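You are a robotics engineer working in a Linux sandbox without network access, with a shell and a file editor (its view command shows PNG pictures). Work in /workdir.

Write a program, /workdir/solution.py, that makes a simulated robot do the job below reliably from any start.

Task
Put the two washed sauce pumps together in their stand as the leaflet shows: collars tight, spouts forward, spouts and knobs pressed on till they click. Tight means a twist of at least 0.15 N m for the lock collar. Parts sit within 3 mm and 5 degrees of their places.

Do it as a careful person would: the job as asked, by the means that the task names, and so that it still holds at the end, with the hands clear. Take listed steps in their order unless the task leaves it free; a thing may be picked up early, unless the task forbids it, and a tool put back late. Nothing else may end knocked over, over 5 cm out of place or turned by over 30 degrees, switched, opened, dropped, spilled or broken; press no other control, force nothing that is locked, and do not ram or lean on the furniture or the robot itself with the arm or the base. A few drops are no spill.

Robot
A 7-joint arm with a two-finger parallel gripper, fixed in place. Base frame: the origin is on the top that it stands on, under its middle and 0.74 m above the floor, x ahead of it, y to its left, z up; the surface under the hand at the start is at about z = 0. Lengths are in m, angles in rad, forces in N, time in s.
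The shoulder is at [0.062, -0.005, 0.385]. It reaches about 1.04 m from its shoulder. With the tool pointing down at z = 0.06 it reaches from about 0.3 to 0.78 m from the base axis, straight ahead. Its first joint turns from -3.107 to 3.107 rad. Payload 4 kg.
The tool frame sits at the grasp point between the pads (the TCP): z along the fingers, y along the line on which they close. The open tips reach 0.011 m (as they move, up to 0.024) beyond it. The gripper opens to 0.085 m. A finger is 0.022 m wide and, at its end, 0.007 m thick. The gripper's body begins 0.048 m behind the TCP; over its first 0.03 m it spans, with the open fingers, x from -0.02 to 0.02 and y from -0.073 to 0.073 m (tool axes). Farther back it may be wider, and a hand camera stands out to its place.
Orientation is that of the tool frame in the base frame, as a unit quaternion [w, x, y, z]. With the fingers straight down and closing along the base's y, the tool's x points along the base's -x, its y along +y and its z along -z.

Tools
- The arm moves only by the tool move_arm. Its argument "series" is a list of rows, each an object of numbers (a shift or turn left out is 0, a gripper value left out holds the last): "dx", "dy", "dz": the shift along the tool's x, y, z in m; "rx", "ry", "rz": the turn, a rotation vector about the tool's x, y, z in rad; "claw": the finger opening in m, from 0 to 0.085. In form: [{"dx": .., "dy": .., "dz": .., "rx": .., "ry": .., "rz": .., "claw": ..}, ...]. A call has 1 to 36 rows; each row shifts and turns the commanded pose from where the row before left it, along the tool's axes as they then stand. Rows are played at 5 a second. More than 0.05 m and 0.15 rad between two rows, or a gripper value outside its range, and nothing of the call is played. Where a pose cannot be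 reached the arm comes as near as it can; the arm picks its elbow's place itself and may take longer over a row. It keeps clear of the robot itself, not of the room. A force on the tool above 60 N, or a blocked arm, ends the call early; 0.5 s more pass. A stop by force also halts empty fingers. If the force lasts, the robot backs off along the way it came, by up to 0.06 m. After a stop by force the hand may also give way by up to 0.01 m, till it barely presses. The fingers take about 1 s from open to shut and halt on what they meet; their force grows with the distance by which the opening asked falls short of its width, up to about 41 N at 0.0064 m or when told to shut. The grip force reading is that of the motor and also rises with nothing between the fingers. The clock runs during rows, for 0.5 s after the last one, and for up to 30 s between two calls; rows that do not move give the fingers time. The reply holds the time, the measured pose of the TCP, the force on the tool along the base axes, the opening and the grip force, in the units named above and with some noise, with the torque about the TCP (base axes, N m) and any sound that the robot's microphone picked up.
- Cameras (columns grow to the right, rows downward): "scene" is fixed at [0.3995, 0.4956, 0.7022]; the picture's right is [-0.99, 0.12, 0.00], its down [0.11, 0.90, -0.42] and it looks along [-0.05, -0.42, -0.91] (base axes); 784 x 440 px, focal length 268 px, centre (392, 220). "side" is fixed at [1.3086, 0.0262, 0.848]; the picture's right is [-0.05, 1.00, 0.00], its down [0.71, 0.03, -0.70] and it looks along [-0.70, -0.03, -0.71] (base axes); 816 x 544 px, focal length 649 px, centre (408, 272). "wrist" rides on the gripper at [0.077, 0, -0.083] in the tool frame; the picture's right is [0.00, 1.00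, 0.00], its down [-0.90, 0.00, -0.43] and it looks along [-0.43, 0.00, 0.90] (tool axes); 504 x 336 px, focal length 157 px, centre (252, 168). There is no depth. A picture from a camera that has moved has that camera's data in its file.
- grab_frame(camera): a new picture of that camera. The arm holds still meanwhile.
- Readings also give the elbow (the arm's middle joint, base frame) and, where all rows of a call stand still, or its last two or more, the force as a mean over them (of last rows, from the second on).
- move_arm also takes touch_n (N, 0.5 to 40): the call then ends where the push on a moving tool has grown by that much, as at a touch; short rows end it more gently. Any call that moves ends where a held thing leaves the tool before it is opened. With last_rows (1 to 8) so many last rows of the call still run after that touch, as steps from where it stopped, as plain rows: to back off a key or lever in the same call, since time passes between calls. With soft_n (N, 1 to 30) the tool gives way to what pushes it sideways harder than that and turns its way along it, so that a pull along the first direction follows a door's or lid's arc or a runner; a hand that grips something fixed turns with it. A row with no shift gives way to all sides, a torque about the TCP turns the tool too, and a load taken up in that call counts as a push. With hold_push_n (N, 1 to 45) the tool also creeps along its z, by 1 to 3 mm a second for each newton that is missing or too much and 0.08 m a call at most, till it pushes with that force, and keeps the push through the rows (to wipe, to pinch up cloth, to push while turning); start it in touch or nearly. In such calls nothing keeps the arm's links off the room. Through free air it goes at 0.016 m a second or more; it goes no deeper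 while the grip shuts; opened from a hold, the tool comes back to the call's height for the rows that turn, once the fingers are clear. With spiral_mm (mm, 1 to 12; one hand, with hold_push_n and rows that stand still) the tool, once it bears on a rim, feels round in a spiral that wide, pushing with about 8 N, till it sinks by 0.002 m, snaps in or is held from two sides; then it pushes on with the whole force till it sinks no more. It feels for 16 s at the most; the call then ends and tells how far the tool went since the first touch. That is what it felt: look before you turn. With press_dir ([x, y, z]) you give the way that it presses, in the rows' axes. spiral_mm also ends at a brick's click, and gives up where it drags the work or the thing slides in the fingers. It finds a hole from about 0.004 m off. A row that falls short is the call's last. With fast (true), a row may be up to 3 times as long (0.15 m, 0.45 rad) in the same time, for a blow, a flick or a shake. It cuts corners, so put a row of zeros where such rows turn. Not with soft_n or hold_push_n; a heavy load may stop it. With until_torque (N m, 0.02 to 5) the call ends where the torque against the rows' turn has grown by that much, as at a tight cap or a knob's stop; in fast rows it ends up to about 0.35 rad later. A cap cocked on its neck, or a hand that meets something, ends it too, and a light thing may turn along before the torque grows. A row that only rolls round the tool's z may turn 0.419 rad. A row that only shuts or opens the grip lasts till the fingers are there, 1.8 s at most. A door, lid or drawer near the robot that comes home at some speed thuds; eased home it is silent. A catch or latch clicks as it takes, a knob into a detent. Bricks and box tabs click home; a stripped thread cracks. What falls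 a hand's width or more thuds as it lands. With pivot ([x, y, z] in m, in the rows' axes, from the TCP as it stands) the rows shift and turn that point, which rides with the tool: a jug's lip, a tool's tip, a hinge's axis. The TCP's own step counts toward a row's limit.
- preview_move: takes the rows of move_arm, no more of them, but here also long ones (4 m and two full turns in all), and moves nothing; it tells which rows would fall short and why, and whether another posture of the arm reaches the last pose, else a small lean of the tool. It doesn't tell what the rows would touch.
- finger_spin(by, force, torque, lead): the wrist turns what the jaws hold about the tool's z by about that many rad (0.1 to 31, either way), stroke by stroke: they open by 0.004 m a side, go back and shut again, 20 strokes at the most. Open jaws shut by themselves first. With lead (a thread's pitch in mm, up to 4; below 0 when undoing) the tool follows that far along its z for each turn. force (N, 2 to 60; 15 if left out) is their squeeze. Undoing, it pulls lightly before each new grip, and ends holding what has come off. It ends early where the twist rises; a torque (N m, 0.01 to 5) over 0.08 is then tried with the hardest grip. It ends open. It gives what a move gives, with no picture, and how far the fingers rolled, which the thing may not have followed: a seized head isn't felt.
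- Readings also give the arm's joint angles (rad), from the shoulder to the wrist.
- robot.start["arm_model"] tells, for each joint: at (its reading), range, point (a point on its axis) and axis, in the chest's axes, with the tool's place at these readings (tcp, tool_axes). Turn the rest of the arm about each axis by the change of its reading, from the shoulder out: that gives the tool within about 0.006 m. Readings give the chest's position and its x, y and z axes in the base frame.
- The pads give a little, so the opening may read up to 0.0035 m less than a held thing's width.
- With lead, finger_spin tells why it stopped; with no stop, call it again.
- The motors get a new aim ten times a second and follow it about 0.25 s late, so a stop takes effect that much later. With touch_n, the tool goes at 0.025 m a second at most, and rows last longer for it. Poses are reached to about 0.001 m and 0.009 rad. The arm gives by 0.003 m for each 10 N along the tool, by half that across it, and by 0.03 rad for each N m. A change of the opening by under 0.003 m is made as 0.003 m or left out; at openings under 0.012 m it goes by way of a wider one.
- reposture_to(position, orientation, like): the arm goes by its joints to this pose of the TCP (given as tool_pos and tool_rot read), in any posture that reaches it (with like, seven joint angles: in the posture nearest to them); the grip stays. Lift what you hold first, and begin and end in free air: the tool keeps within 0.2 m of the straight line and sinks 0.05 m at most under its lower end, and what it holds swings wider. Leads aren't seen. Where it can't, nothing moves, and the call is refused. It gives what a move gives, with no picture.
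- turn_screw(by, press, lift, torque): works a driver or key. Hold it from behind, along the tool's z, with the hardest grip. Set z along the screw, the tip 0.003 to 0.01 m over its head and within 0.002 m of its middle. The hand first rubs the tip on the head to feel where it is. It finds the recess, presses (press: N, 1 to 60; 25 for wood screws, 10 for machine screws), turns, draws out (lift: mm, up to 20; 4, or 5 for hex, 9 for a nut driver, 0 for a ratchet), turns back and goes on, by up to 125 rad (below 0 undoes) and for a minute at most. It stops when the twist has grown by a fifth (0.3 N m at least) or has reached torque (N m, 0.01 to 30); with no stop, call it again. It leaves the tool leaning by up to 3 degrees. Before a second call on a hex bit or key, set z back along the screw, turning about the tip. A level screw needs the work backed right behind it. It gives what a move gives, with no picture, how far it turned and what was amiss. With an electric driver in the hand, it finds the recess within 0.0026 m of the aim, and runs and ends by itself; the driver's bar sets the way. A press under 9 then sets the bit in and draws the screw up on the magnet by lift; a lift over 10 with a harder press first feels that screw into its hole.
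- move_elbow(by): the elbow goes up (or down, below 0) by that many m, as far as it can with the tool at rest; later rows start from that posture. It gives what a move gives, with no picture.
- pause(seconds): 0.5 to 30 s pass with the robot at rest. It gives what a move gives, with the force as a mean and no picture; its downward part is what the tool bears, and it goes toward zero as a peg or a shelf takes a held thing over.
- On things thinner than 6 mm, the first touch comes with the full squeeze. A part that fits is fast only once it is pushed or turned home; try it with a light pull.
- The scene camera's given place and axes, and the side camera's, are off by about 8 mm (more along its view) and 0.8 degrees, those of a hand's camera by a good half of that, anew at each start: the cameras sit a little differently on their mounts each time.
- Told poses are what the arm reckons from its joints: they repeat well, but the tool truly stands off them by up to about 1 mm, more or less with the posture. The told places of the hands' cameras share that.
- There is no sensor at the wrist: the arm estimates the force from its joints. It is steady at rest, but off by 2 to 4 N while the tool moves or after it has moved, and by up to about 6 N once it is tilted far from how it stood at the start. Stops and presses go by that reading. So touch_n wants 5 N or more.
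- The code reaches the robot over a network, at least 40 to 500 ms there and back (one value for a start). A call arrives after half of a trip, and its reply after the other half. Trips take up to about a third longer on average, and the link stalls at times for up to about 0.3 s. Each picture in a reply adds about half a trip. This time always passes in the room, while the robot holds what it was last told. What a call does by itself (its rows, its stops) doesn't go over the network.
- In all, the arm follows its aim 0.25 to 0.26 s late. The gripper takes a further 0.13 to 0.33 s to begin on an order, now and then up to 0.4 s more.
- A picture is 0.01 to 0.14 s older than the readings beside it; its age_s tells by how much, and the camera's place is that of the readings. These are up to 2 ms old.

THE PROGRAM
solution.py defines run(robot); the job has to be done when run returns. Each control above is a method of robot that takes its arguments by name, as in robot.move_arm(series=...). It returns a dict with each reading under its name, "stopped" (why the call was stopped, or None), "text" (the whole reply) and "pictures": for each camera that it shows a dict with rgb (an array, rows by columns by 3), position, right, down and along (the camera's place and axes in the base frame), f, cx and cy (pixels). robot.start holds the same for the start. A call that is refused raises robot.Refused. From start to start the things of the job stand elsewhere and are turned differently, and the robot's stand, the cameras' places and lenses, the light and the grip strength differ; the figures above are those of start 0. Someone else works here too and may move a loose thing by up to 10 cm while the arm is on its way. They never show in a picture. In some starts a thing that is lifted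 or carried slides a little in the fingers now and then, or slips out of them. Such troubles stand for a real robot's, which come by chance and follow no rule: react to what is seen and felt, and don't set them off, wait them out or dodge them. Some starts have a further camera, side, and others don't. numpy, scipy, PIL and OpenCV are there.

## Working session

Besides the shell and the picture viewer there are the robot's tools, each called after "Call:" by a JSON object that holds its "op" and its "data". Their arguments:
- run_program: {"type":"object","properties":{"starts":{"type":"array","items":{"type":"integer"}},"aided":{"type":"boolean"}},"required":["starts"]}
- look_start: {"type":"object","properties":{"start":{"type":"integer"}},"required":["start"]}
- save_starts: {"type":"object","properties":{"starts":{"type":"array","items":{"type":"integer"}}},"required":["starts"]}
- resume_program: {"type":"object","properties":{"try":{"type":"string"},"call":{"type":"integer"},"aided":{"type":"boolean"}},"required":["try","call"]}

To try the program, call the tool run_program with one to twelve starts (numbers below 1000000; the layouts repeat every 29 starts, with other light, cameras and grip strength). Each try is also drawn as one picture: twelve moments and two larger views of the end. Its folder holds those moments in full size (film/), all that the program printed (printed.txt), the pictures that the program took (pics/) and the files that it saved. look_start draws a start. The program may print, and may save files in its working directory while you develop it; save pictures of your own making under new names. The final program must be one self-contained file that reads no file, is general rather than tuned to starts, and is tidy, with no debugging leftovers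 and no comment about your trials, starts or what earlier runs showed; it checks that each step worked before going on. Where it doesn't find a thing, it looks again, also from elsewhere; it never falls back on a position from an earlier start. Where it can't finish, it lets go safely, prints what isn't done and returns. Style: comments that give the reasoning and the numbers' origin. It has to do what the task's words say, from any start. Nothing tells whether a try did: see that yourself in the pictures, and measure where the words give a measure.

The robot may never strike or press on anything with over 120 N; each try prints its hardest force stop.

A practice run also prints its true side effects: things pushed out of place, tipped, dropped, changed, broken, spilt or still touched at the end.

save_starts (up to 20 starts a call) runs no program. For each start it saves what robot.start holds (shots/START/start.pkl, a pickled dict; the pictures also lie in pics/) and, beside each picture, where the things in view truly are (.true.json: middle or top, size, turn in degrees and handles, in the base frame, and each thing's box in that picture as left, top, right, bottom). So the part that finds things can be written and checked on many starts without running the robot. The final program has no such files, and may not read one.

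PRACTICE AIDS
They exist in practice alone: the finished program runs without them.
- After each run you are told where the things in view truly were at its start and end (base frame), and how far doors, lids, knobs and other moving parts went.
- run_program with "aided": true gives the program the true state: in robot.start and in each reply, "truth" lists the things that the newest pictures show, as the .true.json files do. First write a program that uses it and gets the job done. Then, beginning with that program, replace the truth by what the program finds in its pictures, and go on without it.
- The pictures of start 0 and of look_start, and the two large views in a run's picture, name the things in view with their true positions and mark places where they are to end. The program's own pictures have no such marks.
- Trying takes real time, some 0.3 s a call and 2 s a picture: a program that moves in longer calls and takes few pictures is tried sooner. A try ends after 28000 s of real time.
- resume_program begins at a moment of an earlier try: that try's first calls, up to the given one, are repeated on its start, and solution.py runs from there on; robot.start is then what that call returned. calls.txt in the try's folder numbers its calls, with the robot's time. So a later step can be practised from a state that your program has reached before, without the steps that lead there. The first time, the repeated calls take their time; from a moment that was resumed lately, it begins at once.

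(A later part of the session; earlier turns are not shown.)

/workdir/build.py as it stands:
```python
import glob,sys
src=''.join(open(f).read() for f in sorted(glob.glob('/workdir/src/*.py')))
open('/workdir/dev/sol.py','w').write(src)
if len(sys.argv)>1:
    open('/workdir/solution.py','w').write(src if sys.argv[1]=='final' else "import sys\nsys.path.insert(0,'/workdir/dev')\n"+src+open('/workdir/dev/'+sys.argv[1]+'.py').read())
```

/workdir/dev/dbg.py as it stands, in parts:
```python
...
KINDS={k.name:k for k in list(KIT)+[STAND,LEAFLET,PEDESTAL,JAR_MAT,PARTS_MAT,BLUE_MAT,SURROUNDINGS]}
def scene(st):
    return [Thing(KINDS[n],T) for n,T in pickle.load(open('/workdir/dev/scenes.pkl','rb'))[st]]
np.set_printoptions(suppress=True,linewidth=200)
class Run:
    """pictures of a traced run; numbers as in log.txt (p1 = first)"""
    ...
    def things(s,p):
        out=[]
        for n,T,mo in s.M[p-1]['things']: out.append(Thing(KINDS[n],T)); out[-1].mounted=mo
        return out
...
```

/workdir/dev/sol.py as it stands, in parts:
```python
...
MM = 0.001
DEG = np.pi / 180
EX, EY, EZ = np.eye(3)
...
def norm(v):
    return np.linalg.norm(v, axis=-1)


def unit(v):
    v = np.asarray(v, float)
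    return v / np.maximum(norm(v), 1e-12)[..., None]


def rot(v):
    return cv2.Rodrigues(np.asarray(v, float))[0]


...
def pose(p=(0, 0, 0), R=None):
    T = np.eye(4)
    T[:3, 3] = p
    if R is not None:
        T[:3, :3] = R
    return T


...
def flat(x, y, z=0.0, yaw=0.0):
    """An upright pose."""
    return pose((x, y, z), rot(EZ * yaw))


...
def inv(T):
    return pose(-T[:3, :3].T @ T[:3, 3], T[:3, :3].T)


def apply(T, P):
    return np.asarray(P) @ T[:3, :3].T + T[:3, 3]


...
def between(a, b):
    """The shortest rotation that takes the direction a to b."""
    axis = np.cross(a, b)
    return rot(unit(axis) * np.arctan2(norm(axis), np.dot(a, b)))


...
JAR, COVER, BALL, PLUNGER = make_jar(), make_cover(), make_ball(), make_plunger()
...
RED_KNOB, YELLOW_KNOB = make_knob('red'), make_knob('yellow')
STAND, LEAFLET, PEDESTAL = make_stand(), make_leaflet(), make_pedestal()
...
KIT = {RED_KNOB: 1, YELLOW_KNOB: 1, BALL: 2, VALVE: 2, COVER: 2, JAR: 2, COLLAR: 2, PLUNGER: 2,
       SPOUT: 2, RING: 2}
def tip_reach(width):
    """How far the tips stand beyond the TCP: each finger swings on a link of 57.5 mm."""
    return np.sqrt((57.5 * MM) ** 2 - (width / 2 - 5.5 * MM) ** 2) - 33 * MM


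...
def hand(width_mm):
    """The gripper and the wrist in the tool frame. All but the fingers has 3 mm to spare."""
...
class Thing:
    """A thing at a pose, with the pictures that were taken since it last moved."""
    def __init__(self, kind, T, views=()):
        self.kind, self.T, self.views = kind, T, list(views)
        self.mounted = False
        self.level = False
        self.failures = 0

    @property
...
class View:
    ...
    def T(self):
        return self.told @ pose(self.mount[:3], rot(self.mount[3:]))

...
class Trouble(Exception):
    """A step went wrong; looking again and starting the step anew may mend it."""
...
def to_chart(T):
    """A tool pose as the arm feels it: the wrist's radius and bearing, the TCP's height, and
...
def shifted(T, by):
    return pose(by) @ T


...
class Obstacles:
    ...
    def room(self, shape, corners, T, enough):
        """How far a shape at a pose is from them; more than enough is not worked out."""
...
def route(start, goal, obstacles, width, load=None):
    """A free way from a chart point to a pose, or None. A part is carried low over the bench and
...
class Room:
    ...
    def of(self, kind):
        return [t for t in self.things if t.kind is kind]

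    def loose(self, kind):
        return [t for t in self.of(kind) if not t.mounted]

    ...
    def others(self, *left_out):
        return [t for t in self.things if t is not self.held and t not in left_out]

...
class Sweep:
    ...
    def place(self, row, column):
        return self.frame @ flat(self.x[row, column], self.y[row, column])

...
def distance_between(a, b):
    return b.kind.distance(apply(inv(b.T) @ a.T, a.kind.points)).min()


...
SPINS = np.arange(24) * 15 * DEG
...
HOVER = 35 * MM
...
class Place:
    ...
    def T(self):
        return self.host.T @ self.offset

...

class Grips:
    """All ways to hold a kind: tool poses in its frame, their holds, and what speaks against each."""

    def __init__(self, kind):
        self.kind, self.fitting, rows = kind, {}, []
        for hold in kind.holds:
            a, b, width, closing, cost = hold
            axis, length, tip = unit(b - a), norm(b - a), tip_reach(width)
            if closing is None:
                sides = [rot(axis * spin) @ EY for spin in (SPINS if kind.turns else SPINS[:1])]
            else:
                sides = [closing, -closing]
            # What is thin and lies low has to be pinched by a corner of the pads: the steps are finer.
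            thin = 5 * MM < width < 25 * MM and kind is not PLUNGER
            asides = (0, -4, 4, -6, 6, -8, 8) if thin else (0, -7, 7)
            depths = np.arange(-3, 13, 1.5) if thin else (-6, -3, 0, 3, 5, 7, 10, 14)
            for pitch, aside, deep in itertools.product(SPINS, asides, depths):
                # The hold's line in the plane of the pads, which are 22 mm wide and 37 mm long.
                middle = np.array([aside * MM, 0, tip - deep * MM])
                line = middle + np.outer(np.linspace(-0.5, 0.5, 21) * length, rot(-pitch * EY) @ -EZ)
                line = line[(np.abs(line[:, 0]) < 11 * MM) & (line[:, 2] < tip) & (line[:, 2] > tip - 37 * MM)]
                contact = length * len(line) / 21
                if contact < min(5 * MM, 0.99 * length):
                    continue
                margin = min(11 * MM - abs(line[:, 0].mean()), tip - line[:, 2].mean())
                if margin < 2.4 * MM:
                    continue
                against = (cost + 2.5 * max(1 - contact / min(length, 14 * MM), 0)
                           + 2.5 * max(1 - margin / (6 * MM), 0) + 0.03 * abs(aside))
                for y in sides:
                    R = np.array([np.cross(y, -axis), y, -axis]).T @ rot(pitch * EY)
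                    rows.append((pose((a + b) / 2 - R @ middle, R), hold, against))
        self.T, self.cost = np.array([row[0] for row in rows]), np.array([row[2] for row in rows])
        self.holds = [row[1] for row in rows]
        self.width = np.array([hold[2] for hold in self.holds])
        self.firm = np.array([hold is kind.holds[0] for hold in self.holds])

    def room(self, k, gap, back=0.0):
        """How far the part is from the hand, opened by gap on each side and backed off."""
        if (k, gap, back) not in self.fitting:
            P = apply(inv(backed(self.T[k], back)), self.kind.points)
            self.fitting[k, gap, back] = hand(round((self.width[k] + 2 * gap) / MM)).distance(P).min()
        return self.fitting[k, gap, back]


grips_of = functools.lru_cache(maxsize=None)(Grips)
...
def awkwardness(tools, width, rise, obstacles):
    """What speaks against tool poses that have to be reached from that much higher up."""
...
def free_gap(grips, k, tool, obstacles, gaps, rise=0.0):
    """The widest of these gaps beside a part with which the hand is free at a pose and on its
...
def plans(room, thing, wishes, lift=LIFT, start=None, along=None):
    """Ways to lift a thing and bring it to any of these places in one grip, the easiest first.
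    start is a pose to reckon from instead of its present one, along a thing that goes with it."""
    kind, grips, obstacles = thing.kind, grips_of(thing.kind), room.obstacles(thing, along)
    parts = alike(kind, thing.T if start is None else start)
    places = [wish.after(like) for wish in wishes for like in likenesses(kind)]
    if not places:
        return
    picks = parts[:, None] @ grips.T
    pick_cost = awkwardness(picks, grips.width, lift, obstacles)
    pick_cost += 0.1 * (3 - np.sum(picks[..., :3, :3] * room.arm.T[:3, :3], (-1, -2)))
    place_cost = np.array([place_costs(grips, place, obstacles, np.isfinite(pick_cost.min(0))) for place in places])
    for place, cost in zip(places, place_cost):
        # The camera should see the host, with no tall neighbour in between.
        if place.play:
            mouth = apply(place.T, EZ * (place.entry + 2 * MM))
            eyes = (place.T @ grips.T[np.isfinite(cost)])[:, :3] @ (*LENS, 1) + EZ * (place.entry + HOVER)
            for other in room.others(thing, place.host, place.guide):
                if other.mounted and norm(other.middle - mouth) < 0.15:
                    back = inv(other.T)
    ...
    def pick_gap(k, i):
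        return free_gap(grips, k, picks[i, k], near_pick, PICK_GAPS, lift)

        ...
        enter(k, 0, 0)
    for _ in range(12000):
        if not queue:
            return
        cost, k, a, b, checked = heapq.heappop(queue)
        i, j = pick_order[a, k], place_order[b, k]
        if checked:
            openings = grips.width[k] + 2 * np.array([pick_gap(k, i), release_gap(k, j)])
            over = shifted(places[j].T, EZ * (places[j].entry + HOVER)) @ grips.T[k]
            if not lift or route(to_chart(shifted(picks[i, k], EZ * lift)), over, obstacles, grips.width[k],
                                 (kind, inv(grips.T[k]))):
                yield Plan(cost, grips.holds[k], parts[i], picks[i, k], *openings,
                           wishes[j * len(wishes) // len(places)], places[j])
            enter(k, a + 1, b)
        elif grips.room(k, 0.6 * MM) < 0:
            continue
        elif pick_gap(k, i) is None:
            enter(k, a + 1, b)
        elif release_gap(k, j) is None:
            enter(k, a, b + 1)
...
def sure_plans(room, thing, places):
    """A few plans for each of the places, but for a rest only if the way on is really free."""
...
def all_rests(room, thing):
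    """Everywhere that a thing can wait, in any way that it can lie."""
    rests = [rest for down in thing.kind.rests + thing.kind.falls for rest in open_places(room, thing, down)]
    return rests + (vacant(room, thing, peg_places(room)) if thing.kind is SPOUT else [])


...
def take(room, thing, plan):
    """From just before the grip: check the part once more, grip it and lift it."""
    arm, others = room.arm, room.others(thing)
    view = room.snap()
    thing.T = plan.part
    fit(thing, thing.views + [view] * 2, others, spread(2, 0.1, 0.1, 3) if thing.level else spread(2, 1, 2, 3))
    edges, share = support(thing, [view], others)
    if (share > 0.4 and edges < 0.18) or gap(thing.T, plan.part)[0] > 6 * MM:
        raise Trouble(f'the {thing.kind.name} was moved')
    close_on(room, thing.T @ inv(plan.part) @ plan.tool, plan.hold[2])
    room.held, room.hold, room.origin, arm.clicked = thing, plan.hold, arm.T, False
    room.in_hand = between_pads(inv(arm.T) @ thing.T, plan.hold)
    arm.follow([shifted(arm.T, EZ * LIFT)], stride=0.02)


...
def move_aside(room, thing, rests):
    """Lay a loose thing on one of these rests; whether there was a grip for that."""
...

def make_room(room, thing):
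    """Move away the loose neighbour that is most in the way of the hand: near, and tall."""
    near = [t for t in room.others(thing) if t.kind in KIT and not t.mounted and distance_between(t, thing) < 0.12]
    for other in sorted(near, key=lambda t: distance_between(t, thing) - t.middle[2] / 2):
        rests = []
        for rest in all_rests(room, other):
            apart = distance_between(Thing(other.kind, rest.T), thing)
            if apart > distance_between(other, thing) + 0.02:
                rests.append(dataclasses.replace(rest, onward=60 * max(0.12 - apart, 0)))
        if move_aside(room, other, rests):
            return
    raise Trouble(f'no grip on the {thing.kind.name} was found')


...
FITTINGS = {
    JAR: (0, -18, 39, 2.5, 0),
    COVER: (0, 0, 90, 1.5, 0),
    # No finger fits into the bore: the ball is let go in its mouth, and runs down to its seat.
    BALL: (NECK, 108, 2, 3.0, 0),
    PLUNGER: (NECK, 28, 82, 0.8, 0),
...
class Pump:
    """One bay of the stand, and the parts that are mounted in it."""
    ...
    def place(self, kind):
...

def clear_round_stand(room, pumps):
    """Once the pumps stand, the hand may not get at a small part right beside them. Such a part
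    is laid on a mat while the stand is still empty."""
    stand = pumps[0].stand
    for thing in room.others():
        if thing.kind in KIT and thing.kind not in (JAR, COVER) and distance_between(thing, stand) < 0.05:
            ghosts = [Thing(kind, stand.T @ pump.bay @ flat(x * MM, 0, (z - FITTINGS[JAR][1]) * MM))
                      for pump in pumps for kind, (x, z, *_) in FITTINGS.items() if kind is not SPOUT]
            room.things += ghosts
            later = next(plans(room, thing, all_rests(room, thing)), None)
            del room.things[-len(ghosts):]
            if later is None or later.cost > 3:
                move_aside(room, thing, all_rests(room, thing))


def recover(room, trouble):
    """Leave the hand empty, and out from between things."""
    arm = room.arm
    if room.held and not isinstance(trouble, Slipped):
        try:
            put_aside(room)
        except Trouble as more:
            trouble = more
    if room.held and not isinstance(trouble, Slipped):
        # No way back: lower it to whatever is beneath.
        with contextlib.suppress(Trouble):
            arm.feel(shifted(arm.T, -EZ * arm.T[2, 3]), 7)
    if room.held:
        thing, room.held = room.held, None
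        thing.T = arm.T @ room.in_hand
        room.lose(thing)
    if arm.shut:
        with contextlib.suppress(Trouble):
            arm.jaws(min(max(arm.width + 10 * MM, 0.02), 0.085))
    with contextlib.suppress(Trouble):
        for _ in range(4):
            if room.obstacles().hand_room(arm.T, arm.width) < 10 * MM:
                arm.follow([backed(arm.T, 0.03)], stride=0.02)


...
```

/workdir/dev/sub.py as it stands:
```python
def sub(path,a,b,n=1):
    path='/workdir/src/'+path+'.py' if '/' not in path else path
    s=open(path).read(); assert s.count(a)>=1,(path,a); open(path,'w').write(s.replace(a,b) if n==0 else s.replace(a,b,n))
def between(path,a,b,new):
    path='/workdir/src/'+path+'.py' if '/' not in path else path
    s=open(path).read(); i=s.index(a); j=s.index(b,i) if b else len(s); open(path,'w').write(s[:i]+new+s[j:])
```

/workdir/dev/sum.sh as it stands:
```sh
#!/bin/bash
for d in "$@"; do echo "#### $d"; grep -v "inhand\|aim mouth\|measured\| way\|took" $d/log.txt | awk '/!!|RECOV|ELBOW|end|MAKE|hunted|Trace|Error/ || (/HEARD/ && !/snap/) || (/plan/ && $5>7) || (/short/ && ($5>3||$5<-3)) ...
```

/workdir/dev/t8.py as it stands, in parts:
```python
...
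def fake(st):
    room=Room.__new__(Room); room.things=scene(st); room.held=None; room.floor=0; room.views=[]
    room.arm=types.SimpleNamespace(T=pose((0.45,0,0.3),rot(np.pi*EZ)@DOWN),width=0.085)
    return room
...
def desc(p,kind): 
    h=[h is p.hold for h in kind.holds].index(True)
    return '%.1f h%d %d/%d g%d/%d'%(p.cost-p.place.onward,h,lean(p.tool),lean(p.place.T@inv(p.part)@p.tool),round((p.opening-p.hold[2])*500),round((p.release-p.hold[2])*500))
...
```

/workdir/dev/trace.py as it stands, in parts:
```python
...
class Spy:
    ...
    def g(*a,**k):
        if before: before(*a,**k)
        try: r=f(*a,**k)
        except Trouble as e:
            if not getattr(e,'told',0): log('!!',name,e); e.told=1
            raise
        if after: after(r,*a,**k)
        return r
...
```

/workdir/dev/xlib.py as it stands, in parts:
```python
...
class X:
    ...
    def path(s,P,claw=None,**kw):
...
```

```bash
cd /workdir && python3 - <<'E'
import sys; sys.path.insert(0,'/workdir/dev')
from sub import *
between('i_grasp','class Grips:','        self.T, self.cost =','''class Grips:
    """All ways to hold a kind: tool poses in its frame, their holds, and what speaks against each.
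    For a cramped spot they are tried in finer steps, and out to the very edge of the pads."""

    def __init__(self, kind, cramped):
        self.kind, self.fitting, rows = kind, {}, []
        pitches = np.arange(0, 360, 5) * DEG if cramped else SPINS
        for hold in kind.holds:
            a, b, width, closing, cost = hold
            axis, length, tip = unit(b - a), norm(b - a), tip_reach(width)
            if closing is None:
                sides = [rot(axis * spin) @ EY for spin in (SPINS if kind.turns else SPINS[:1])]
            else:
                sides = [closing, -closing]
            # What is thin and lies low has to be pinched by a corner of the pads: the steps are finer.
            thin = 5 * MM < width < 25 * MM and kind is not PLUNGER
            asides = (0, -4, 4, -6, 6, -8, 8) if thin else (0, -7, 7)
            depths = np.arange(-3, 13, 1.5) if thin else (-6, -3, 0, 3, 5, 7, 10, 14)
            # Rubber still holds a round thing a millimetre short of its widest place.
            brink = 3.5 * MM * (cramped and thin and closing is None)
            asides += (-10, 10, -11.5, 11.5) * bool(brink)
            for pitch, aside, deep in itertools.product(pitches, asides, depths):
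                # The hold's line in the plane of the pads, which are 22 mm wide and 37 mm long.
                middle = np.array([aside * MM, 0, tip - deep * MM])
                line = middle + np.outer(np.linspace(-0.5, 0.5, 21) * length, rot(-pitch * EY) @ -EZ)
                line = line[(np.abs(line[:, 0]) < 11 * MM + brink) & (line[:, 2] < tip + brink)
                            & (line[:, 2] > tip - 37 * MM)]
                contact = length * len(line) / 21
                if contact < min(5 * MM, 0.99 * length):
                    continue
                margin = min(11 * MM - abs(line[:, 0].mean()), tip - line[:, 2].mean())
                if margin + brink < 2.4 * MM:
                    continue
                against = (cost + 2.5 * max(1 - contact / min(length, 14 * MM), 0)
                           + 2.5 * max(1 - margin / (6 * MM), 0) + 0.03 * abs(aside))
                for y in sides:
                    R = np.array([np.cross(y, -axis), y, -axis]).T @ rot(pitch * EY)
                    rows.append((pose((a + b) / 2 - R @ middle, R), hold, against))
''')
sub('i_grasp','grips_of(thing.kind)','grips_of(thing.kind, thing.cramped)',0)
sub('d_vision','''        self.mounted = False
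        self.level = False
        self.failures = 0
''','''        # Whether it is in its place, rests level, and lies where no ordinary grip gets at it.
        self.mounted = self.level = self.cramped = False
        self.failures = 0
''')
sub('j_handle','''    room.held, room.hold, room.origin, arm.clicked = thing, plan.hold, arm.T, False
''','''    room.held, room.hold, room.origin = thing, plan.hold, arm.T
    arm.clicked = thing.cramped = False
''')
between('j_handle','def make_room(',None,'''def easiest_lift(room, thing, things):
    """What it would cost to lay a thing aside if these were the things on the bench."""
    then = copy.copy(room)
    then.things = things
    return next((plan.cost for plan in plans(then, thing, all_rests(then, thing))), np.inf)


def make_room(room, thing):
    """Move away the loose neighbour that is most in the way of the hand. Where that would not
    help, allow the grips for a cramped spot."""
    def helps(*gone):
        return np.isfinite(easiest_lift(room, thing, room.others(*gone)))

    near = [t for t in room.others(thing) if t.kind in KIT and not t.mounted and distance_between(t, thing) < 0.12]
    if near and helps(*near):
        for other in sorted(near, key=lambda t: (not helps(t), distance_between(t, thing) - t.middle[2] / 2)):
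            rests = []
            for rest in all_rests(room, other):
                apart = distance_between(Thing(other.kind, rest.T), thing)
                if apart > distance_between(other, thing) + 0.02:
                    rests.append(dataclasses.replace(rest, onward=60 * max(0.12 - apart, 0)))
            if move_aside(room, other, rests):
                return
    if thing.cramped:
        raise Trouble(f'no grip on the {thing.kind.name} was found')
    thing.cramped = True
''')
between('k_job','def clear_round_stand(','def recover(','''def clear_round_stand(room, pumps):
    """Once the pumps stand, the hand may not get at a small part right beside them. Such a part
    is laid aside while the stand is still empty."""
    stand, order = pumps[0].stand, list(FITTINGS)
    for thing in room.others():
        if thing.kind in order[2:] and distance_between(thing, stand) < 0.05:
            done = order[:order.index(thing.kind)]
            built = [Thing(kind, stand.T @ pump.bay @ flat(x * MM, 0, (z - FITTINGS[JAR][1]) * MM))
                     for pump in pumps for kind, (x, z, *_) in FITTINGS.items() if kind in done]
            later = easiest_lift(room, thing, [t for t in room.things if t.kind not in done] + built)
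            # Where it would only be awkward later, that doesn't call for moving other things now.
            for _ in range(4 * (later > 3)):
                if move_aside(room, thing, all_rests(room, thing)) or np.isfinite(later):
                    break
                make_room(room, thing)


''')
E
python3 build.py; cat > dev/t26.py <<'E'
from dbg import *
from t8 import fake,desc
import sol,time,sys,resource
R=Run(sys.argv[1]); room=fake(0); room.things=R.things(int(sys.argv[2])); kind=KINDS[sys.argv[3]]; X=np.array(eval(sys.argv[4]))
th=min(room.loose(kind),key=lambda t:norm(t.middle-X))
for cr in (False,True):
    th.cramped=cr; t0=time.time(); g=grips_of(kind,cr); t1=time.time()
    p=next(plans(room,th,all_rests(room,th)),None); print(cr,len(g.T),p and (desc(p,kind),np.round(apply(inv(p.tool),th.middle)*1000,1)),'%.1f %.1f'%(t1-t0,time.time()-t1),resource.getrusage(0).ru_maxrss//1000,'MB')
th.cramped=False
def fake_move(room,thing,rests):
    p=next(sure_plans(room,thing,rests),None); print('aside',thing.kind.name,p and desc(p,thing.kind))
    if p: thing.T=p.place.T
    return bool(p)
sol.move_aside=fake_move; t0=time.time()
stand=room.of(STAND)[0]
if not any(t.mounted for t in room.things): clear_round_stand(room,[Pump(room,stand,-0.0488,RED_KNOB),Pump(room,stand,0.0488,YELLOW_KNOB)])
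else: make_room(room,th)
print(th.cramped,time.time()-t0)
E
cd dev; python3 t26.py 028_start151 18 valve 0.448,0.046,0; python3 t26.py 028_start151 116 valve 0.448,0.046,0; python3 t26.py 028_start159 27 ring 0.22,-0.3,0
```

```text
False 3680 None 0.2 6.8 235 MB
True 15012 ('4.2 h0 16/5 g4/6', array([ 0.5, -0.1, 24.5])) 0.8 16.6 527 MB
aside valve None
aside plunger 0.0 h0 1/0 g11/6
aside valve 2.0 h0 15/15 g11/6
False 50.14457583427429
False 3680 None 0.2 1.9 223 MB
True 15012 ('5.5 h0 25/20 g4/6', array([ 7.5,  0.1, 24.6])) 0.8 3.4 472 MB
True 0.00039958953857421875
False 4442 None 0.2 2.3 247 MB
True 17260 ('4.8 h0 20/20 g11/6', array([-9.8, -0. , 27.6])) 1.0 5.0 525 MB
False 1.2045836448669434
```

```bash
cd /workdir && python3 - <<'E'
import sys; sys.path.insert(0,'/workdir/dev')
from sub import *
sub('i_grasp','''    picks = parts[:, None] @ grips.T
    pick_cost = awkwardness(picks, grips.width, lift, obstacles)
    pick_cost += 0.1 * (3 - np.sum(picks[..., :3, :3] * room.arm.T[:3, :3], (-1, -2)))
''','''    # All else being equal, the hand should have to turn but little from where it is.
    pick_cost = np.array([awkwardness(tools, grips.width, lift, obstacles)
                          + 0.1 * (3 - np.sum(tools[:, :3, :3] * room.arm.T[:3, :3], (1, 2)))
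                          for tools in (part @ grips.T for part in parts)])
''')
sub('i_grasp','free_gap(grips, k, picks[i, k],','free_gap(grips, k, parts[i] @ grips.T[k],')
sub('i_grasp','''            over = shifted(places[j].T, EZ * (places[j].entry + HOVER)) @ grips.T[k]
            if not lift or route(to_chart(shifted(picks[i, k], EZ * lift)), over, obstacles, grips.width[k],
''','''            pick, over = (T @ grips.T[k] for T in (parts[i], shifted(places[j].T, EZ * (places[j].entry + HOVER))))
            if not lift or route(to_chart(shifted(pick, EZ * lift)), over, obstacles, grips.width[k],
''')
sub('i_grasp','parts[i], picks[i, k], *openings','parts[i], pick, *openings')
E
python3 build.py trace; cd dev; python3 t26.py 028_start151 116 valve 0.448,0.046,0;  python3 t26.py 028_start151 18 ball 0.563,0.139,0 | head -2; (while true; do free -m | awk '/Mem/{print $3}'; ps aux | grep -c "[s]olution\|[r]unner"; sleep 60; done > /tmp/mem.txt 2>&1 &)
```

```text
False 3680 None 0.2 2.0 201 MB
True 15012 ('5.5 h0 25/20 g4/6', array([ 7.5,  0.1, 24.6])) 0.9 3.5 427 MB
True 0.0003914833068847656
False 1176 ('0.0 h0 0/0 g11/6', array([-0. ,  0.1, 18.4])) 0.1 0.4 149 MB
True 7128 ('0.0 h0 0/0 g11/6', array([-0. ,  0.1, 18.4])) 0.5 1.7 172 MB
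```

Call:
{"op": "run_program", "data": {"starts": [180,146,155,156,157,158], "aided": true}}

```text
start 180: the program ran to its end; ended at 1639 s after 920 calls; force stops 0; side effects: none; picture: runs/029_start180/film.png
truly, at the start (base frame, m): sauce jar middle [0.856, -0.202, 0.06], turned 3.0 degrees; pump cover middle [0.769, -0.355, 0.055], turned 158.0 degrees; valve ball middle [0.563, 0.139, 0.009], turned -54.0 degrees; pump plunger middle [0.379, 0.036, 0.077], turned -41.0 degrees; portion ring middle [0.248, 0.19, 0.013], turned -150.0 degrees; outlet valve middle [0.675, 0.093, 0.011], turned -10.0 degrees; sauce jar middle [0.779, -0.069, 0.062], turned -17.0 degrees; pump cover middle [0.616, -0.185, 0.063], turned 139.0 degrees; valve ball middle [0.712, 0.113, 0.009], turned -7.0 degrees; pump plunger middle [0.335, 0.074, 0.077], turned -41.0 degrees; portion ring middle [0.432, -0.04, 0.008], turned 123.0 degrees; outlet valve middle [0.448, 0.046, 0.007], turned 51.0 degrees; lock collar middle [0.423, 0.209, 0.017], turned -41.0 degrees; ketchup knob middle [0.367, 0.257, 0.021], turned -41.0 degrees; sauce spout middle [0.295, 0.115, 0.04], turned 139.0 degrees; lock collar middle [0.371, 0.159, 0.017], turned -41.0 degrees
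truly, at the end (base frame, m): sauce jar middle [0.514, 0.032, 0.062], turned -45.0 degrees; pump cover middle [0.515, 0.032, 0.081], turned 136.0 degrees; valve ball middle [0.571, -0.05, 0.041], turned 56.0 degrees; pump plunger middle [0.571, -0.05, 0.123], turned -146.0 degrees; portion ring middle [0.502, 0.019, 0.149], turned -20.0 degrees; outlet valve middle [0.608, -0.014, 0.132], turned -86.0 degrees; sauce jar middle [0.583, -0.037, 0.062], turned -45.0 degrees; pump cover middle [0.584, -0.037, 0.081], turned 136.0 degrees; valve ball middle [0.503, 0.02, 0.041], turned 157.0 degrees; pump plunger middle [0.502, 0.019, 0.123], turned 142.0 degrees; portion ring middle [0.571, -0.05, 0.149], turned 166.0 degrees; lock collar middle [0.502, 0.019, 0.132], turned -76.0 degrees; ketchup knob middle [0.571, -0.05, 0.195], turned -97.0 degrees; sauce spout middle [0.624, 0.004, 0.152], turned 135.0 degrees; lock collar middle [0.571, -0.05, 0.132], turned 132.0 degrees; mustard knob middle [0.502, 0.019, 0.195], turned -153.0 degrees
Both pumps are assembled.

start 146: the program ran to its end; ended at 1366 s after 939 calls; force stops 0; side effects: none; picture: runs/029_start146/film.png
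truly, at the start (base frame, m): sauce jar middle [0.784, -0.096, 0.062], turned -34.0 degrees; pump cover middle [0.797, -0.291, 0.055], turned -44.0 degrees; valve ball middle [0.25, 0.083, 0.009], turned -145.0 degrees; pump plunger middle [0.363, 0.047, 0.077], turned -45.0 degrees; portion ring middle [0.584, 0.188, 0.008], turned -121.0 degrees; outlet valve middle [0.458, 0.078, 0.011], turned -114.0 degrees; sauce jar middle [0.72, 0.016, 0.061], turned 46.0 degrees; pump cover middle [0.603, -0.167, 0.063], turned 128.0 degrees; valve ball middle [0.591, 0.096, 0.009], turned 178.0 degrees; pump plunger middle [0.321, 0.089, 0.077], turned -45.0 degrees; portion ring middle [0.171, 0.017, 0.008], turned 95.0 degrees; outlet valve middle [0.552, 0.259, 0.011], turned 13.0 degrees; lock collar middle [0.438, 0.193, 0.017], turned -176.0 degrees; ketchup knob middle [0.374, 0.248, 0.021], turned -39.0 degrees; sauce spout middle [0.448, 0.354, 0.013], turned 82.0 degrees; lock collar middle [0.364, 0.17, 0.017], turned -45.0 degrees
truly, at the end (base frame, m): sauce jar middle [0.514, 0.032, 0.062], turned -45.0 degrees; pump cover middle [0.514, 0.033, 0.081], turned 135.0 degrees; valve ball middle [0.503, 0.021, 0.041], turned -45.0 degrees; pump plunger middle [0.568, -0.052, 0.123], turned 77.0 degrees; portion ring middle [0.568, -0.052, 0.149], turned 112.0 degrees; outlet valve middle [0.605, -0.016, 0.132], turned 163.0 degrees; sauce jar middle [0.581, -0.038, 0.062], turned 135.0 degrees; pump cover middle [0.581, -0.039, 0.081], turned 135.0 degrees; valve ball middle [0.568, -0.051, 0.041], turned 48.0 degrees; pump plunger middle [0.502, 0.02, 0.123], turned 133.0 degrees; portion ring middle [0.502, 0.02, 0.149], turned -165.0 degrees; outlet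 valve middle [0.538, 0.055, 0.131], turned -56.0 degrees; lock collar middle [0.568, -0.051, 0.132], turned 124.0 degrees; ketchup knob middle [0.568, -0.052, 0.195], turned 47.0 degrees; sauce spout middle [0.621, 0.002, 0.152], turned 136.0 degrees; lock collar middle [0.502, 0.02, 0.132], turned 100.0 degrees
Trying again, as the spout is not forward and clicked on.
Trying again, as the spout is not forward and clicked on.
Trying again, as the part slipped out of the fingers.
Both pumps are assembled.

start 155: the program ran to its end; ended at 1404 s after 838 calls; force stops 0; side effects: none; picture: runs/029_start155/film.png
truly, at the start (base frame, m): sauce jar middle [0.615, 0.139, 0.054], turned -62.0 degrees; pump cover middle [0.887, -0.127, 0.063], turned -76.0 degrees; valve ball middle [0.24, 0.285, 0.009], turned 148.0 degrees; pump plunger middle [0.363, 0.048, 0.077], turned -45.0 degrees; portion ring middle [0.306, 0.41, 0.008], turned 104.0 degrees; outlet valve middle [0.504, 0.298, 0.011], turned -107.0 degrees; sauce jar middle [0.815, -0.247, 0.061], turned 42.0 degrees; pump cover middle [0.714, -0.36, 0.055], turned -68.0 degrees; valve ball middle [0.56, 0.254, 0.009], turned -33.0 degrees; pump plunger middle [0.321, 0.089, 0.077], turned -45.0 degrees; portion ring middle [0.332, -0.015, 0.012], turned -37.0 degrees; outlet valve middle [0.593, 0.223, 0.011], turned 73.0 degrees; lock collar middle [0.419, 0.217, 0.017], turned -45.0 degrees; ketchup knob middle [0.368, 0.269, 0.021], turned -45.0 degrees; sauce spout middle [0.284, 0.133, 0.04], turned 135.0 degrees; lock collar middle [0.364, 0.171, 0.017], turned -45.0 degrees
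truly, at the end (base frame, m): sauce jar middle [0.583, -0.037, 0.062], turned -45.0 degrees; pump cover middle [0.584, -0.036, 0.081], turned 135.0 degrees; valve ball middle [0.502, 0.02, 0.041], turned -143.0 degrees; pump plunger middle [0.571, -0.05, 0.123], turned -64.0 degrees; portion ring middle [0.502, 0.02, 0.149], turned -112.0 degrees; outlet valve middle [0.537, 0.056, 0.131], turned -180.0 degrees; sauce jar middle [0.514, 0.032, 0.062], turned 135.0 degrees; pump cover middle [0.514, 0.032, 0.081], turned 135.0 degrees; valve ball middle [0.572, -0.05, 0.041], turned 139.0 degrees; pump plunger middle [0.501, 0.02, 0.123], turned 138.0 degrees; portion ring middle [0.571, -0.05, 0.149], turned -72.0 degrees; outlet valve middle [0.607, -0.014, 0.131], turned 24.0 degrees; lock collar middle [0.501, 0.02, 0.132], turned 102.0 degrees; ketchup knob middle [0.571, -0.05, 0.195], turned -109.0 degrees; sauce spout middle [0.624, 0.004, 0.152], turned 135.0 degrees; lock collar middle [0.571, -0.049, 0.132], turned 120.0 degrees
Trying again, as the arm was stopped (stopped in row 4: the arm was blocked (upper arm on something outside); the commanded pose is now the measured one).
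Both pumps are assembled.

start 156: the program ran to its end; ended at 1597 s after 1006 calls; force stops 0; side effects: none; picture: runs/029_start156/film.png
truly, at the start (base frame, m): sauce jar middle [0.715, -0.4, 0.054], turned -51.0 degrees; pump cover middle [0.718, -0.265, 0.063], turned 135.0 degrees; valve ball middle [0.142, 0.136, 0.009], turned -59.0 degrees; pump plunger middle [0.363, 0.048, 0.077], turned -45.0 degrees; portion ring middle [0.391, -0.036, 0.008], turned 81.0 degrees; outlet valve middle [0.66, 0.105, 0.011], turned 53.0 degrees; sauce jar middle [0.705, -0.078, 0.062], turned -101.0 degrees; pump cover middle [0.904, -0.152, 0.063], turned -52.0 degrees; valve ball middle [0.318, 0.324, 0.009], turned -67.0 degrees; pump plunger middle [0.321, 0.089, 0.077], turned -45.0 degrees; portion ring middle [0.609, 0.192, 0.008], turned -117.0 degrees; outlet valve middle [0.305, 0.405, 0.011], turned -24.0 degrees; lock collar middle [0.419, 0.217, 0.017], turned -45.0 degrees; ketchup knob middle [0.368, 0.269, 0.021], turned -45.0 degrees; sauce spout middle [0.256, 0.214, 0.018], turned 159.0 degrees; lock collar middle [0.364, 0.171, 0.017], turned -45.0 degrees
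truly, at the end (base frame, m): sauce jar middle [0.515, 0.031, 0.062], turned -45.0 degrees; pump cover middle [0.583, -0.038, 0.081], turned 135.0 degrees; valve ball middle [0.501, 0.02, 0.041], turned -56.0 degrees; pump plunger middle [0.57, -0.051, 0.123], turned 78.0 degrees; portion ring middle [0.57, -0.051, 0.149], turned 75.0 degrees; outlet valve middle [0.606, -0.015, 0.131], turned -48.0 degrees; sauce jar middle [0.583, -0.037, 0.062], turned -45.0 degrees; pump cover middle [0.515, 0.032, 0.081], turned 135.0 degrees; valve ball middle [0.571, -0.05, 0.041], turned 146.0 degrees; pump plunger middle [0.502, 0.019, 0.123], turned 122.0 degrees; portion ring middle [0.502, 0.019, 0.149], turned 166.0 degrees; outlet valve middle [0.539, 0.054, 0.131], turned -158.0 degrees; lock collar middle [0.57, -0.05, 0.132], turned -164.0 degrees; ketchup knob middle [0.57, -0.051, 0.195], turned -106.0 degrees; sauce spout middle [0.623, 0.003, 0.152], turned 137.0 degrees; lock collar middle [0.502, 0.019, 0.132], turned 137.0 degrees
Trying again, as the fingers missed the part.
Trying again, as the spout is not forward and clicked on.
Trying again, as the spout is not forward and clicked on.
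Both pumps are assembled.

start 157: the program ran to its end; ended at 410 s after 267 calls; force stops 0; side effects: none; picture: runs/029_start157/film.png
truly, at the start (base frame, m): sauce jar middle [0.848, -0.271, 0.062], turned 91.0 degrees; pump cover middle [0.596, -0.427, 0.025], turned -148.0 degrees; valve ball middle [0.756, 0.032, 0.009], turned -99.0 degrees; pump plunger middle [0.398, 0.012, 0.077], turned -45.0 degrees; portion ring middle [0.647, 0.085, 0.008], turned 100.0 degrees; outlet valve middle [0.519, 0.069, 0.007], turned 47.0 degrees; sauce jar middle [0.778, -0.12, 0.062], turned -3.0 degrees; pump cover middle [0.675, -0.227, 0.063], turned 128.0 degrees; valve ball middle [0.469, 0.333, 0.009], turned -67.0 degrees; pump plunger middle [0.356, 0.054, 0.077], turned -45.0 degrees; portion ring middle [0.335, 0.317, 0.008], turned -25.0 degrees; outlet valve middle [0.623, 0.154, 0.011], turned -49.0 degrees; lock collar middle [0.455, 0.182, 0.017], turned -45.0 degrees; ketchup knob middle [0.403, 0.234, 0.021], turned -45.0 degrees; sauce spout middle [0.259, 0.023, 0.013], turned -176.0 degrees; lock collar middle [0.399, 0.135, 0.017], turned -45.0 degrees
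truly, at the end (base frame, m): sauce jar middle [0.55, -0.004, 0.062], turned 135.0 degrees; pump cover middle [0.596, -0.427, 0.025], turned -148.0 degrees; valve ball middle [0.756, 0.032, 0.009], turned -99.0 degrees; pump plunger middle [0.398, 0.012, 0.077], turned -45.0 degrees; portion ring middle [0.647, 0.085, 0.008], turned 100.0 degrees; outlet valve middle [0.519, 0.069, 0.007], turned 47.0 degrees; sauce jar middle [0.618, -0.072, 0.062], turned -45.0 degrees; pump cover middle [0.619, -0.071, 0.081], turned 135.0 degrees; valve ball middle [0.469, 0.333, 0.009], turned -67.0 degrees; pump plunger middle [0.356, 0.054, 0.077], turned -45.0 degrees; portion ring middle [0.335, 0.317, 0.008], turned -25.0 degrees; outlet valve middle [0.623, 0.154, 0.011], turned -49.0 degrees; lock collar middle [0.455, 0.182, 0.017], turned -45.0 degrees; ketchup knob middle [0.403, 0.234, 0.021], turned -45.0 degrees; sauce spout middle [0.259, 0.023, 0.013], turned -176.0 degrees; lock collar middle [0.399, 0.135, 0.017], turned -45.0 degrees
Trying again, as the arm was stopped (stopped in row 23: the arm was blocked (upper arm on something outside); the commanded pose is now the measured one).
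Trying again, as the arm was stopped (stopped in row 10: the arm was blocked (upper arm on something outside); the commanded pose is now the measured one).
Trying again, as the arm was stopped (stopped in row 10: the arm was blocked; the commanded pose is now the measured one).
Trying again, as the arm was stopped (stopped in row 10: the arm was blocked (upper arm on something outside); the commanded pose is now the measured one).
Trying again, as the arm was stopped (stopped in row 10: the arm was blocked; the commanded pose is now the measured one).
Trying again, as the arm was stopped (stopped in row 10: the arm was blocked; the commanded pose is now the measured one).
Stopped, as the arm was stopped (stopped in row 2: the arm was blocked; the commanded pose is now the measured one). Not done: cover in place (yellow knob pump), ball in place (red knob pump), ball in place (yellow knob pump), plunger in place (red knob pump), plunger in place (yellow knob pump), collar in place (red knob pump), collar tight (red knob pump), centred (red knob pump), collar in place (yellow knob pump), collar tight (yellow knob pump), centred (yellow knob pump), ring in place (red knob pump), ring in place (yellow knob pump), red knob in place (red knob pump), knob pressed on (red knob pump), yellow knob in place (yellow knob pump), knob pressed on (yellow knob pump), valve in place (red knob pump), valve in place (yellow knob pump), spout in place (red knob pump), spout forward and pressed on (red knob pump), spout in place (yellow knob pump), spout forward and pressed on (yellow knob pump), centred at the end (red knob pump), centred at the end (yellow knob pump).

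start 158: the program ran to its end; ended at 1515 s after 904 calls; force stops 0; side effects: none; picture: runs/029_start158/film.png
truly, at the start (base frame, m): sauce jar middle [0.881, -0.228, 0.058], turned 146.0 degrees; pump cover middle [0.597, -0.431, 0.055], turned -119.0 degrees; valve ball middle [0.206, 0.239, 0.009], turned 142.0 degrees; pump plunger middle [0.343, -0.014, 0.077], turned -44.0 degrees; portion ring middle [0.57, 0.063, 0.008], turned -102.0 degrees; outlet valve middle [0.275, 0.239, 0.011], turned -18.0 degrees; sauce jar middle [0.765, -0.127, 0.062], turned 116.0 degrees; pump cover middle [0.61, -0.188, 0.063], turned 131.0 degrees; valve ball middle [0.36, -0.119, 0.009], turned -177.0 degrees; pump plunger middle [0.3, 0.027, 0.077], turned -44.0 degrees; portion ring middle [0.294, 0.335, 0.008], turned 63.0 degrees; outlet valve middle [0.608, 0.112, 0.011], turned 124.0 degrees; lock collar middle [0.395, 0.157, 0.017], turned -44.0 degrees; ketchup knob middle [0.342, 0.207, 0.021], turned -44.0 degrees; sauce spout middle [0.495, 0.138, 0.02], turned 76.0 degrees; lock collar middle [0.341, 0.109, 0.017], turned -44.0 degrees
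truly, at the end (base frame, m): sauce jar middle [0.48, -0.005, 0.062], turned -45.0 degrees; pump cover middle [0.48, -0.004, 0.081], turned 136.0 degrees; valve ball middle [0.469, -0.017, 0.041], turned -112.0 degrees; pump plunger middle [0.535, -0.086, 0.123], turned -53.0 degrees; portion ring middle [0.535, -0.087, 0.149], turned 149.0 degrees; outlet valve middle [0.503, 0.019, 0.131], turned -115.0 degrees; sauce jar middle [0.547, -0.073, 0.062], turned 136.0 degrees; pump cover middle [0.547, -0.074, 0.081], turned 136.0 degrees; valve ball middle [0.534, -0.087, 0.041], turned -68.0 degrees; pump plunger middle [0.467, -0.017, 0.123], turned -104.0 degrees; portion ring middle [0.467, -0.016, 0.149], turned -177.0 degrees; outlet valve middle [0.57, -0.051, 0.131], turned 81.0 degrees; lock collar middle [0.468, -0.017, 0.132], turned 167.0 degrees; ketchup knob middle [0.535, -0.086, 0.195], turned 162.0 degrees; sauce spout middle [0.586, -0.032, 0.152], turned 137.0 degrees; lock collar middle [0.534, -0.087, 0.132], turned 113.0 degrees
Trying again, as the spout is not forward and clicked on.
Trying again, as the spout is not forward and clicked on.
Both pumps are assembled.
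```

```bash
cd /workdir; pkill -f "sleep 60"; cat /tmp/mem.txt | tr '\n' ' '; N=22 dev/sum.sh runs/029_*
```

```text
399 0 1442 0 2113 0 2109 0 2144 0 2147 0 2150 0 1849 0 1843 0 1842 0 1836 0 1834 0 1837 0 1839 0 1840 0 1839 0 1841 0 1842 0 1843 0 1910 0 1906 0 1912 0 1994 0 1988 0 2072 0 2076 0 1672 0 1406 0 1390 0 705 0 395 0 380 0 Terminated                 sleep 60 #### runs/029_start146
  61   93 p15 survey [] [2.0 -3.1 4.3]
 224  301 p43 HEARD thud
 259  342 p49 HEARD thud
 688 1016 p117  plan 21.7 w30 lean 3/3 open 52/42 -> parts mat rest t108
 716 1054 p121  plan 13.6 w30 lean 48/60 open 52/42 -> cover rest t0
 770 1125 p129 RECOVER the spout is not forward and clicked on
 799 1173 p133  plan 14.6 w30 lean 50/60 open 52/42 -> cover rest t0
 802 1177 p134 ELBOW [417.0 -208.9 306.1] [-0.5  1.8 -1.   2.3  2.1  0.4  0.3]
 856 1248 p141 RECOVER the spout is not forward and clicked on
 876 1274 p143 RECOVER the part slipped out of the fingers
 901 1309 p145 == centred at the end red  real 1503
 937 1364 p149 == centred at the end yel  real 1570
 939 1366 p149 end real 1571
#### runs/029_start155
  61  107 p15 survey [] [6.7 -2.6 3.6]
 256  407 p49 HEARD thud
 784 1317 p127  plan 15.0 w30 lean 36/75 open 52/42 -> cover rest t1
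 836 1398 p135 == centred at the end red  real 1490
 836 1398 p135 == centred at the end yel  real 1490
 838 1404 p135 end real 1492
#### runs/029_start156
  61  104 p15 survey [] [-3.5 -3.1 -1.2]
 121  188 p25  short -3.2 off [0.2 -0.3]
 171  261 p35  plan 10.0 w33 lean 46/46 open 47/45 -> jar
 219  336 p43 HEARD thud
 253  387 p49 HEARD thud
 347  522 p66 !! take the fingers missed the part
 347  522 p66 RECOVER the fingers missed the part
 771 1229 p122  plan 21.5 w30 lean 10/3 open 52/42 -> parts mat rest t108
 799 1274 p126  plan 13.8 w30 lean 48/60 open 52/42 -> cover rest t0
 863 1379 p136  plan 14.9 w30 lean 50/60 open 52/42 -> cover rest t0
 920 1465 p144 RECOVER the spout is not forward and clicked on
 945 1504 p146 RECOVER the spout is not forward and clicked on
 968 1538 p148 == centred at the end red  real 1712
 987 1570 p150 == centred at the end yel  real 1745
1006 1597 p152 end real 1769
#### runs/029_start157
 101  154 p25 survey [] [-1.0 2.6 0.7]
 211  326 p45  seen cover [596.2 -428.1 24.9] y122 t80.7 err[0.2 -1.1 -0.1] b0.44
 267  410 p55 end real 383
#### runs/029_start158
  61  104 p15 survey [] [3.3 -0.0 0.6]
 136  214 p28  plan 10.1 w3 lean 37/45 open 25/15 -> stand
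 281  437 p54 HEARD thud
 725 1226 p122  plan 15.1 w30 lean 48/61 open 44/42 -> cover rest t1
 782 1312 p130 RECOVER the spout is not forward and clicked on
 806 1349 p132 RECOVER the spout is not forward and clicked on
 867 1449 p140 == centred at the end red  real 1613
 902 1512 p144 == centred at the end yel  real 1679
 904 1515 p144 end real 1680
#### runs/029_start180
  61  111 p15 survey [] [0.5 -0.9 -7.8]
  69  133 p17  no plan
  69  133 p17 MAKE ROOM
 323  555 p59 HEARD thud
 734 1321 p121  plan 17.2 w14 lean 0/15 open 36/26 -> jar mat rest t90
 762 1372 p125  plan 11.5 w14 lean 60/30 open 36/26 -> parts mat rest t0
 866 1549 p141  plan 14.9 w30 lean 33/75 open 52/42 -> cover rest t0
 918 1634 p149 == centred at the end red  real 1692
 918 1634 p149 == centred at the end yel  real 1692
 920 1639 p149 end real 1695
```

```bash
cd /workdir && grep -B9 -A4 -m1 "blocked" runs/029_start155/moves.txt | cut -c1-150; grep -B14 -A10 -m1 "blocked" runs/029_start157/moves.txt | cut -c1-150; grep "blocked" runs/029_start157/moves.txt | cut -c1-150; grep -n "" runs/029_start157/calls.txt | sed -n '1,3p'
```

```text
494 893.4 move_arm 5  [340.6 -2.7 72.6] F [-0.7, 1.3, -1.7] w23.2 e0.65   
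495 897.7 move_arm 16  [557.3 -55.9 249.4] F [-3.0, 1.0, 1.9] w23.2 e0.57   
496 899.0 pause 0 {'seconds': 0.5} [557.3 -55.6 249.4] F [-2.9, 1.0, 2.0] w23.2 e0.57   
498 901.1 move_arm 4  [556.6 -57.0 216.1] F [-1.5, 1.0, 0.9] w23.2 e0.54   
499 902.1 move_arm 1  [557.3 -57.8 218.0] F [-1.4, 1.3, -0.1] w23.2 e0.54   
500 903.1 move_arm 1  [556.5 -57.1 217.8] F [-1.3, 1.0, -0.4] w23.2 e0.54   
501 904.1 move_arm 1  [557.6 -56.5 216.7] F [-1.6, 1.1, -0.5] w23.2 e0.54   
502 908.1 move_arm 15 {'touch_n': 7} [557.8 -57.0 163.3] F [-1.7, 0.9, 3.0] w23.2 e0.48  stopped in row 15: the force on the tool changed by as much a
503 909.4 move_arm 1  [557.8 -57.0 163.3] F [-1.7, 1.1, 2.5] w36.0 e0.48   
504 910.9 move_arm 5  [541.8 -54.5 174.0] F [-1.9, 0.4, 0.7] w36.0 e0.49  stopped in row 4: the arm was blocked (upper arm on something outside) 
505 912.2 move_arm 4  [536.6 -44.5 178.3] F [-1.3, -1.5, 0.2] w36.5 e0.49  stopped in row 3: the arm was blocked (upper arm on something outside) 
507 916.0 move_arm 13  [555.8 -75.2 221.1] F [-1.4, 0.4, 1.0] w36.0 e0.70   
508 917.3 pause 0 {'seconds': 0.5} [555.8 -75.1 221.5] F [-1.5, 0.4, 1.1] w36.0 e0.70   
511 920.2 move_arm 7  [545.0 -88.2 212.0] F [-0.9, 0.5, 0.9] w36.0 e0.68   
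191 295.9 move_arm 4  [614.0 -75.9 222.5] F [0.3, 1.3, -3.5] w61.9 e0.64   
192 296.9 move_arm 1  [613.7 -76.0 224.0] F [-0.4, 1.3, -4.2] w61.9 e0.64   
193 297.9 move_arm 1  [614.9 -75.7 222.9] F [-0.8, 0.4, -3.9] w61.9 e0.64   
194 298.8 move_arm 1  [613.5 -76.1 223.1] F [-1.4, 0.4, -4.2] w61.9 e0.64   
195 304.8 move_arm 25 {'touch_n': 7} [614.6 -75.5 130.9] F [-1.2, 1.7, -4.8] w61.9 e0.60  stopped in row 25: the force on the tool changed by as much 
196 306.1 move_arm 1  [614.8 -74.7 130.9] F [-0.5, 2.5, -2.2] w74.5 e0.60   
197 308.1 move_arm 5  [614.9 -75.4 186.2] F [-0.5, 1.2, -2.8] w74.5 e0.63   
198 309.3 pause 0 {'seconds': 0.5} [614.8 -75.5 185.7] F [-0.4, 1.2, -2.8] w74.5 e0.63   
201 311.8 move_arm 5  [598.4 -116.6 217.5] F [0.1, -0.1, -2.4] w74.5 e0.60   
202 313.1 pause 0 {'seconds': 0.5} [598.4 -116.4 217.3] F [0.1, 0.0, -2.3] w74.5 e0.60   
205 320.0 move_arm 26  [607.1 -420.7 150.1] F [-0.5, -0.3, -2.7] w74.5 e0.55   
206 321.2 pause 0 {'seconds': 0.5} [607.0 -420.6 149.9] F [-1.1, -0.4, -3.0] w74.5 e0.55   
209 325.0 move_arm 11  [625.2 -384.1 138.7] F [-0.4, 1.8, -1.0] w74.5 e0.50   
210 326.4 pause 0 {'seconds': 0.5} [625.1 -384.0 138.9] F [-0.4, 1.9, -1.0] w74.5 e0.50   
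213 333.8 move_arm 27  [535.4 -483.8 299.5] F [0.2, -1.3, -2.3] w47.1 e0.53  stopped in row 23: the arm was blocked (upper arm on something outside 
215 336.5 move_arm 8  [529.8 -489.6 111.2] F [2.0, -0.9, -2.9] w47.1 e0.42   
216 337.8 pause 0 {'seconds': 0.5} [529.7 -489.8 111.4] F [1.9, -0.9, -2.4] w47.1 e0.42   
219 341.9 move_arm 13  [599.8 -426.9 206.4] F [0.0, 0.6, -2.3] w47.1 e0.55   
220 343.2 pause 0 {'seconds': 0.5} [599.9 -426.7 206.6] F [0.0, 0.6, -2.3] w47.1 e0.55   
223 348.4 move_arm 14  [526.5 -489.5 279.8] F [0.2, -0.7, -3.6] w47.1 e0.54  stopped in row 10: the arm was blocked (upper arm on something outside 
225 351.0 move_arm 7  [529.2 -489.6 109.9] F [1.5, -0.8, -2.0] w47.1 e0.43   
226 352.3 pause 0 {'seconds': 0.5} [529.3 -489.7 110.4] F [1.3, -0.7, -2.7] w47.1 e0.43   
229 356.6 move_arm 13  [599.8 -425.9 205.4] F [-0.3, 1.3, -1.7] w47.1 e0.56   
230 357.9 pause 0 {'seconds': 0.5} [599.7 -426.0 205.5] F [-0.3, 1.4, -1.9] w47.1 e0.56   
233 362.4 move_arm 14  [524.5 -491.5 278.8] F [1.7, -0.9, -2.9] w47.1 e0.54  stopped in row 10: the arm was blocked; the commanded pose is now the  
213 333.8 move_arm 27  [535.4 -483.8 299.5] F [0.2, -1.3, -2.3] w47.1 e0.53  stopped in row 23: the arm was blocked (upper arm on something outside 
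223 348.4 move_arm 14  [526.5 -489.5 279.8] F [0.2, -0.7, -3.6] w47.1 e0.54  stopped in row 10: the arm was blocked (upper arm on something outside 
233 362.4 move_arm 14  [524.5 -491.5 278.8] F [1.7, -0.9, -2.9] w47.1 e0.54  stopped in row 10: the arm was blocked; the commanded pose is now the  
243 377.4 move_arm 14  [531.3 -486.7 277.4] F [1.2, -1.7, -4.6] w47.1 e0.55  stopped in row 10: the arm was blocked (upper arm on something outside 
253 391.0 move_arm 14  [523.2 -491.4 280.3] F [0.2, -0.7, -1.7] w47.1 e0.55  stopped in row 10: the arm was blocked; the commanded pose is now the  
263 405.0 move_arm 14  [526.6 -487.8 283.7] F [1.2, -0.9, -2.8] w47.1 e0.55  stopped in row 10: the arm was blocked; the commanded pose is now the  
265 406.6 move_arm 8  [525.4 -488.9 283.6] F [1.9, -1.4, -4.8] w47.1 e0.55  stopped in row 2: the arm was blocked; the commanded pose is now the m 
1:1 1.5 s move_arm
2:2 2.1 s preview_move
3:3 4.8 s move_arm
```

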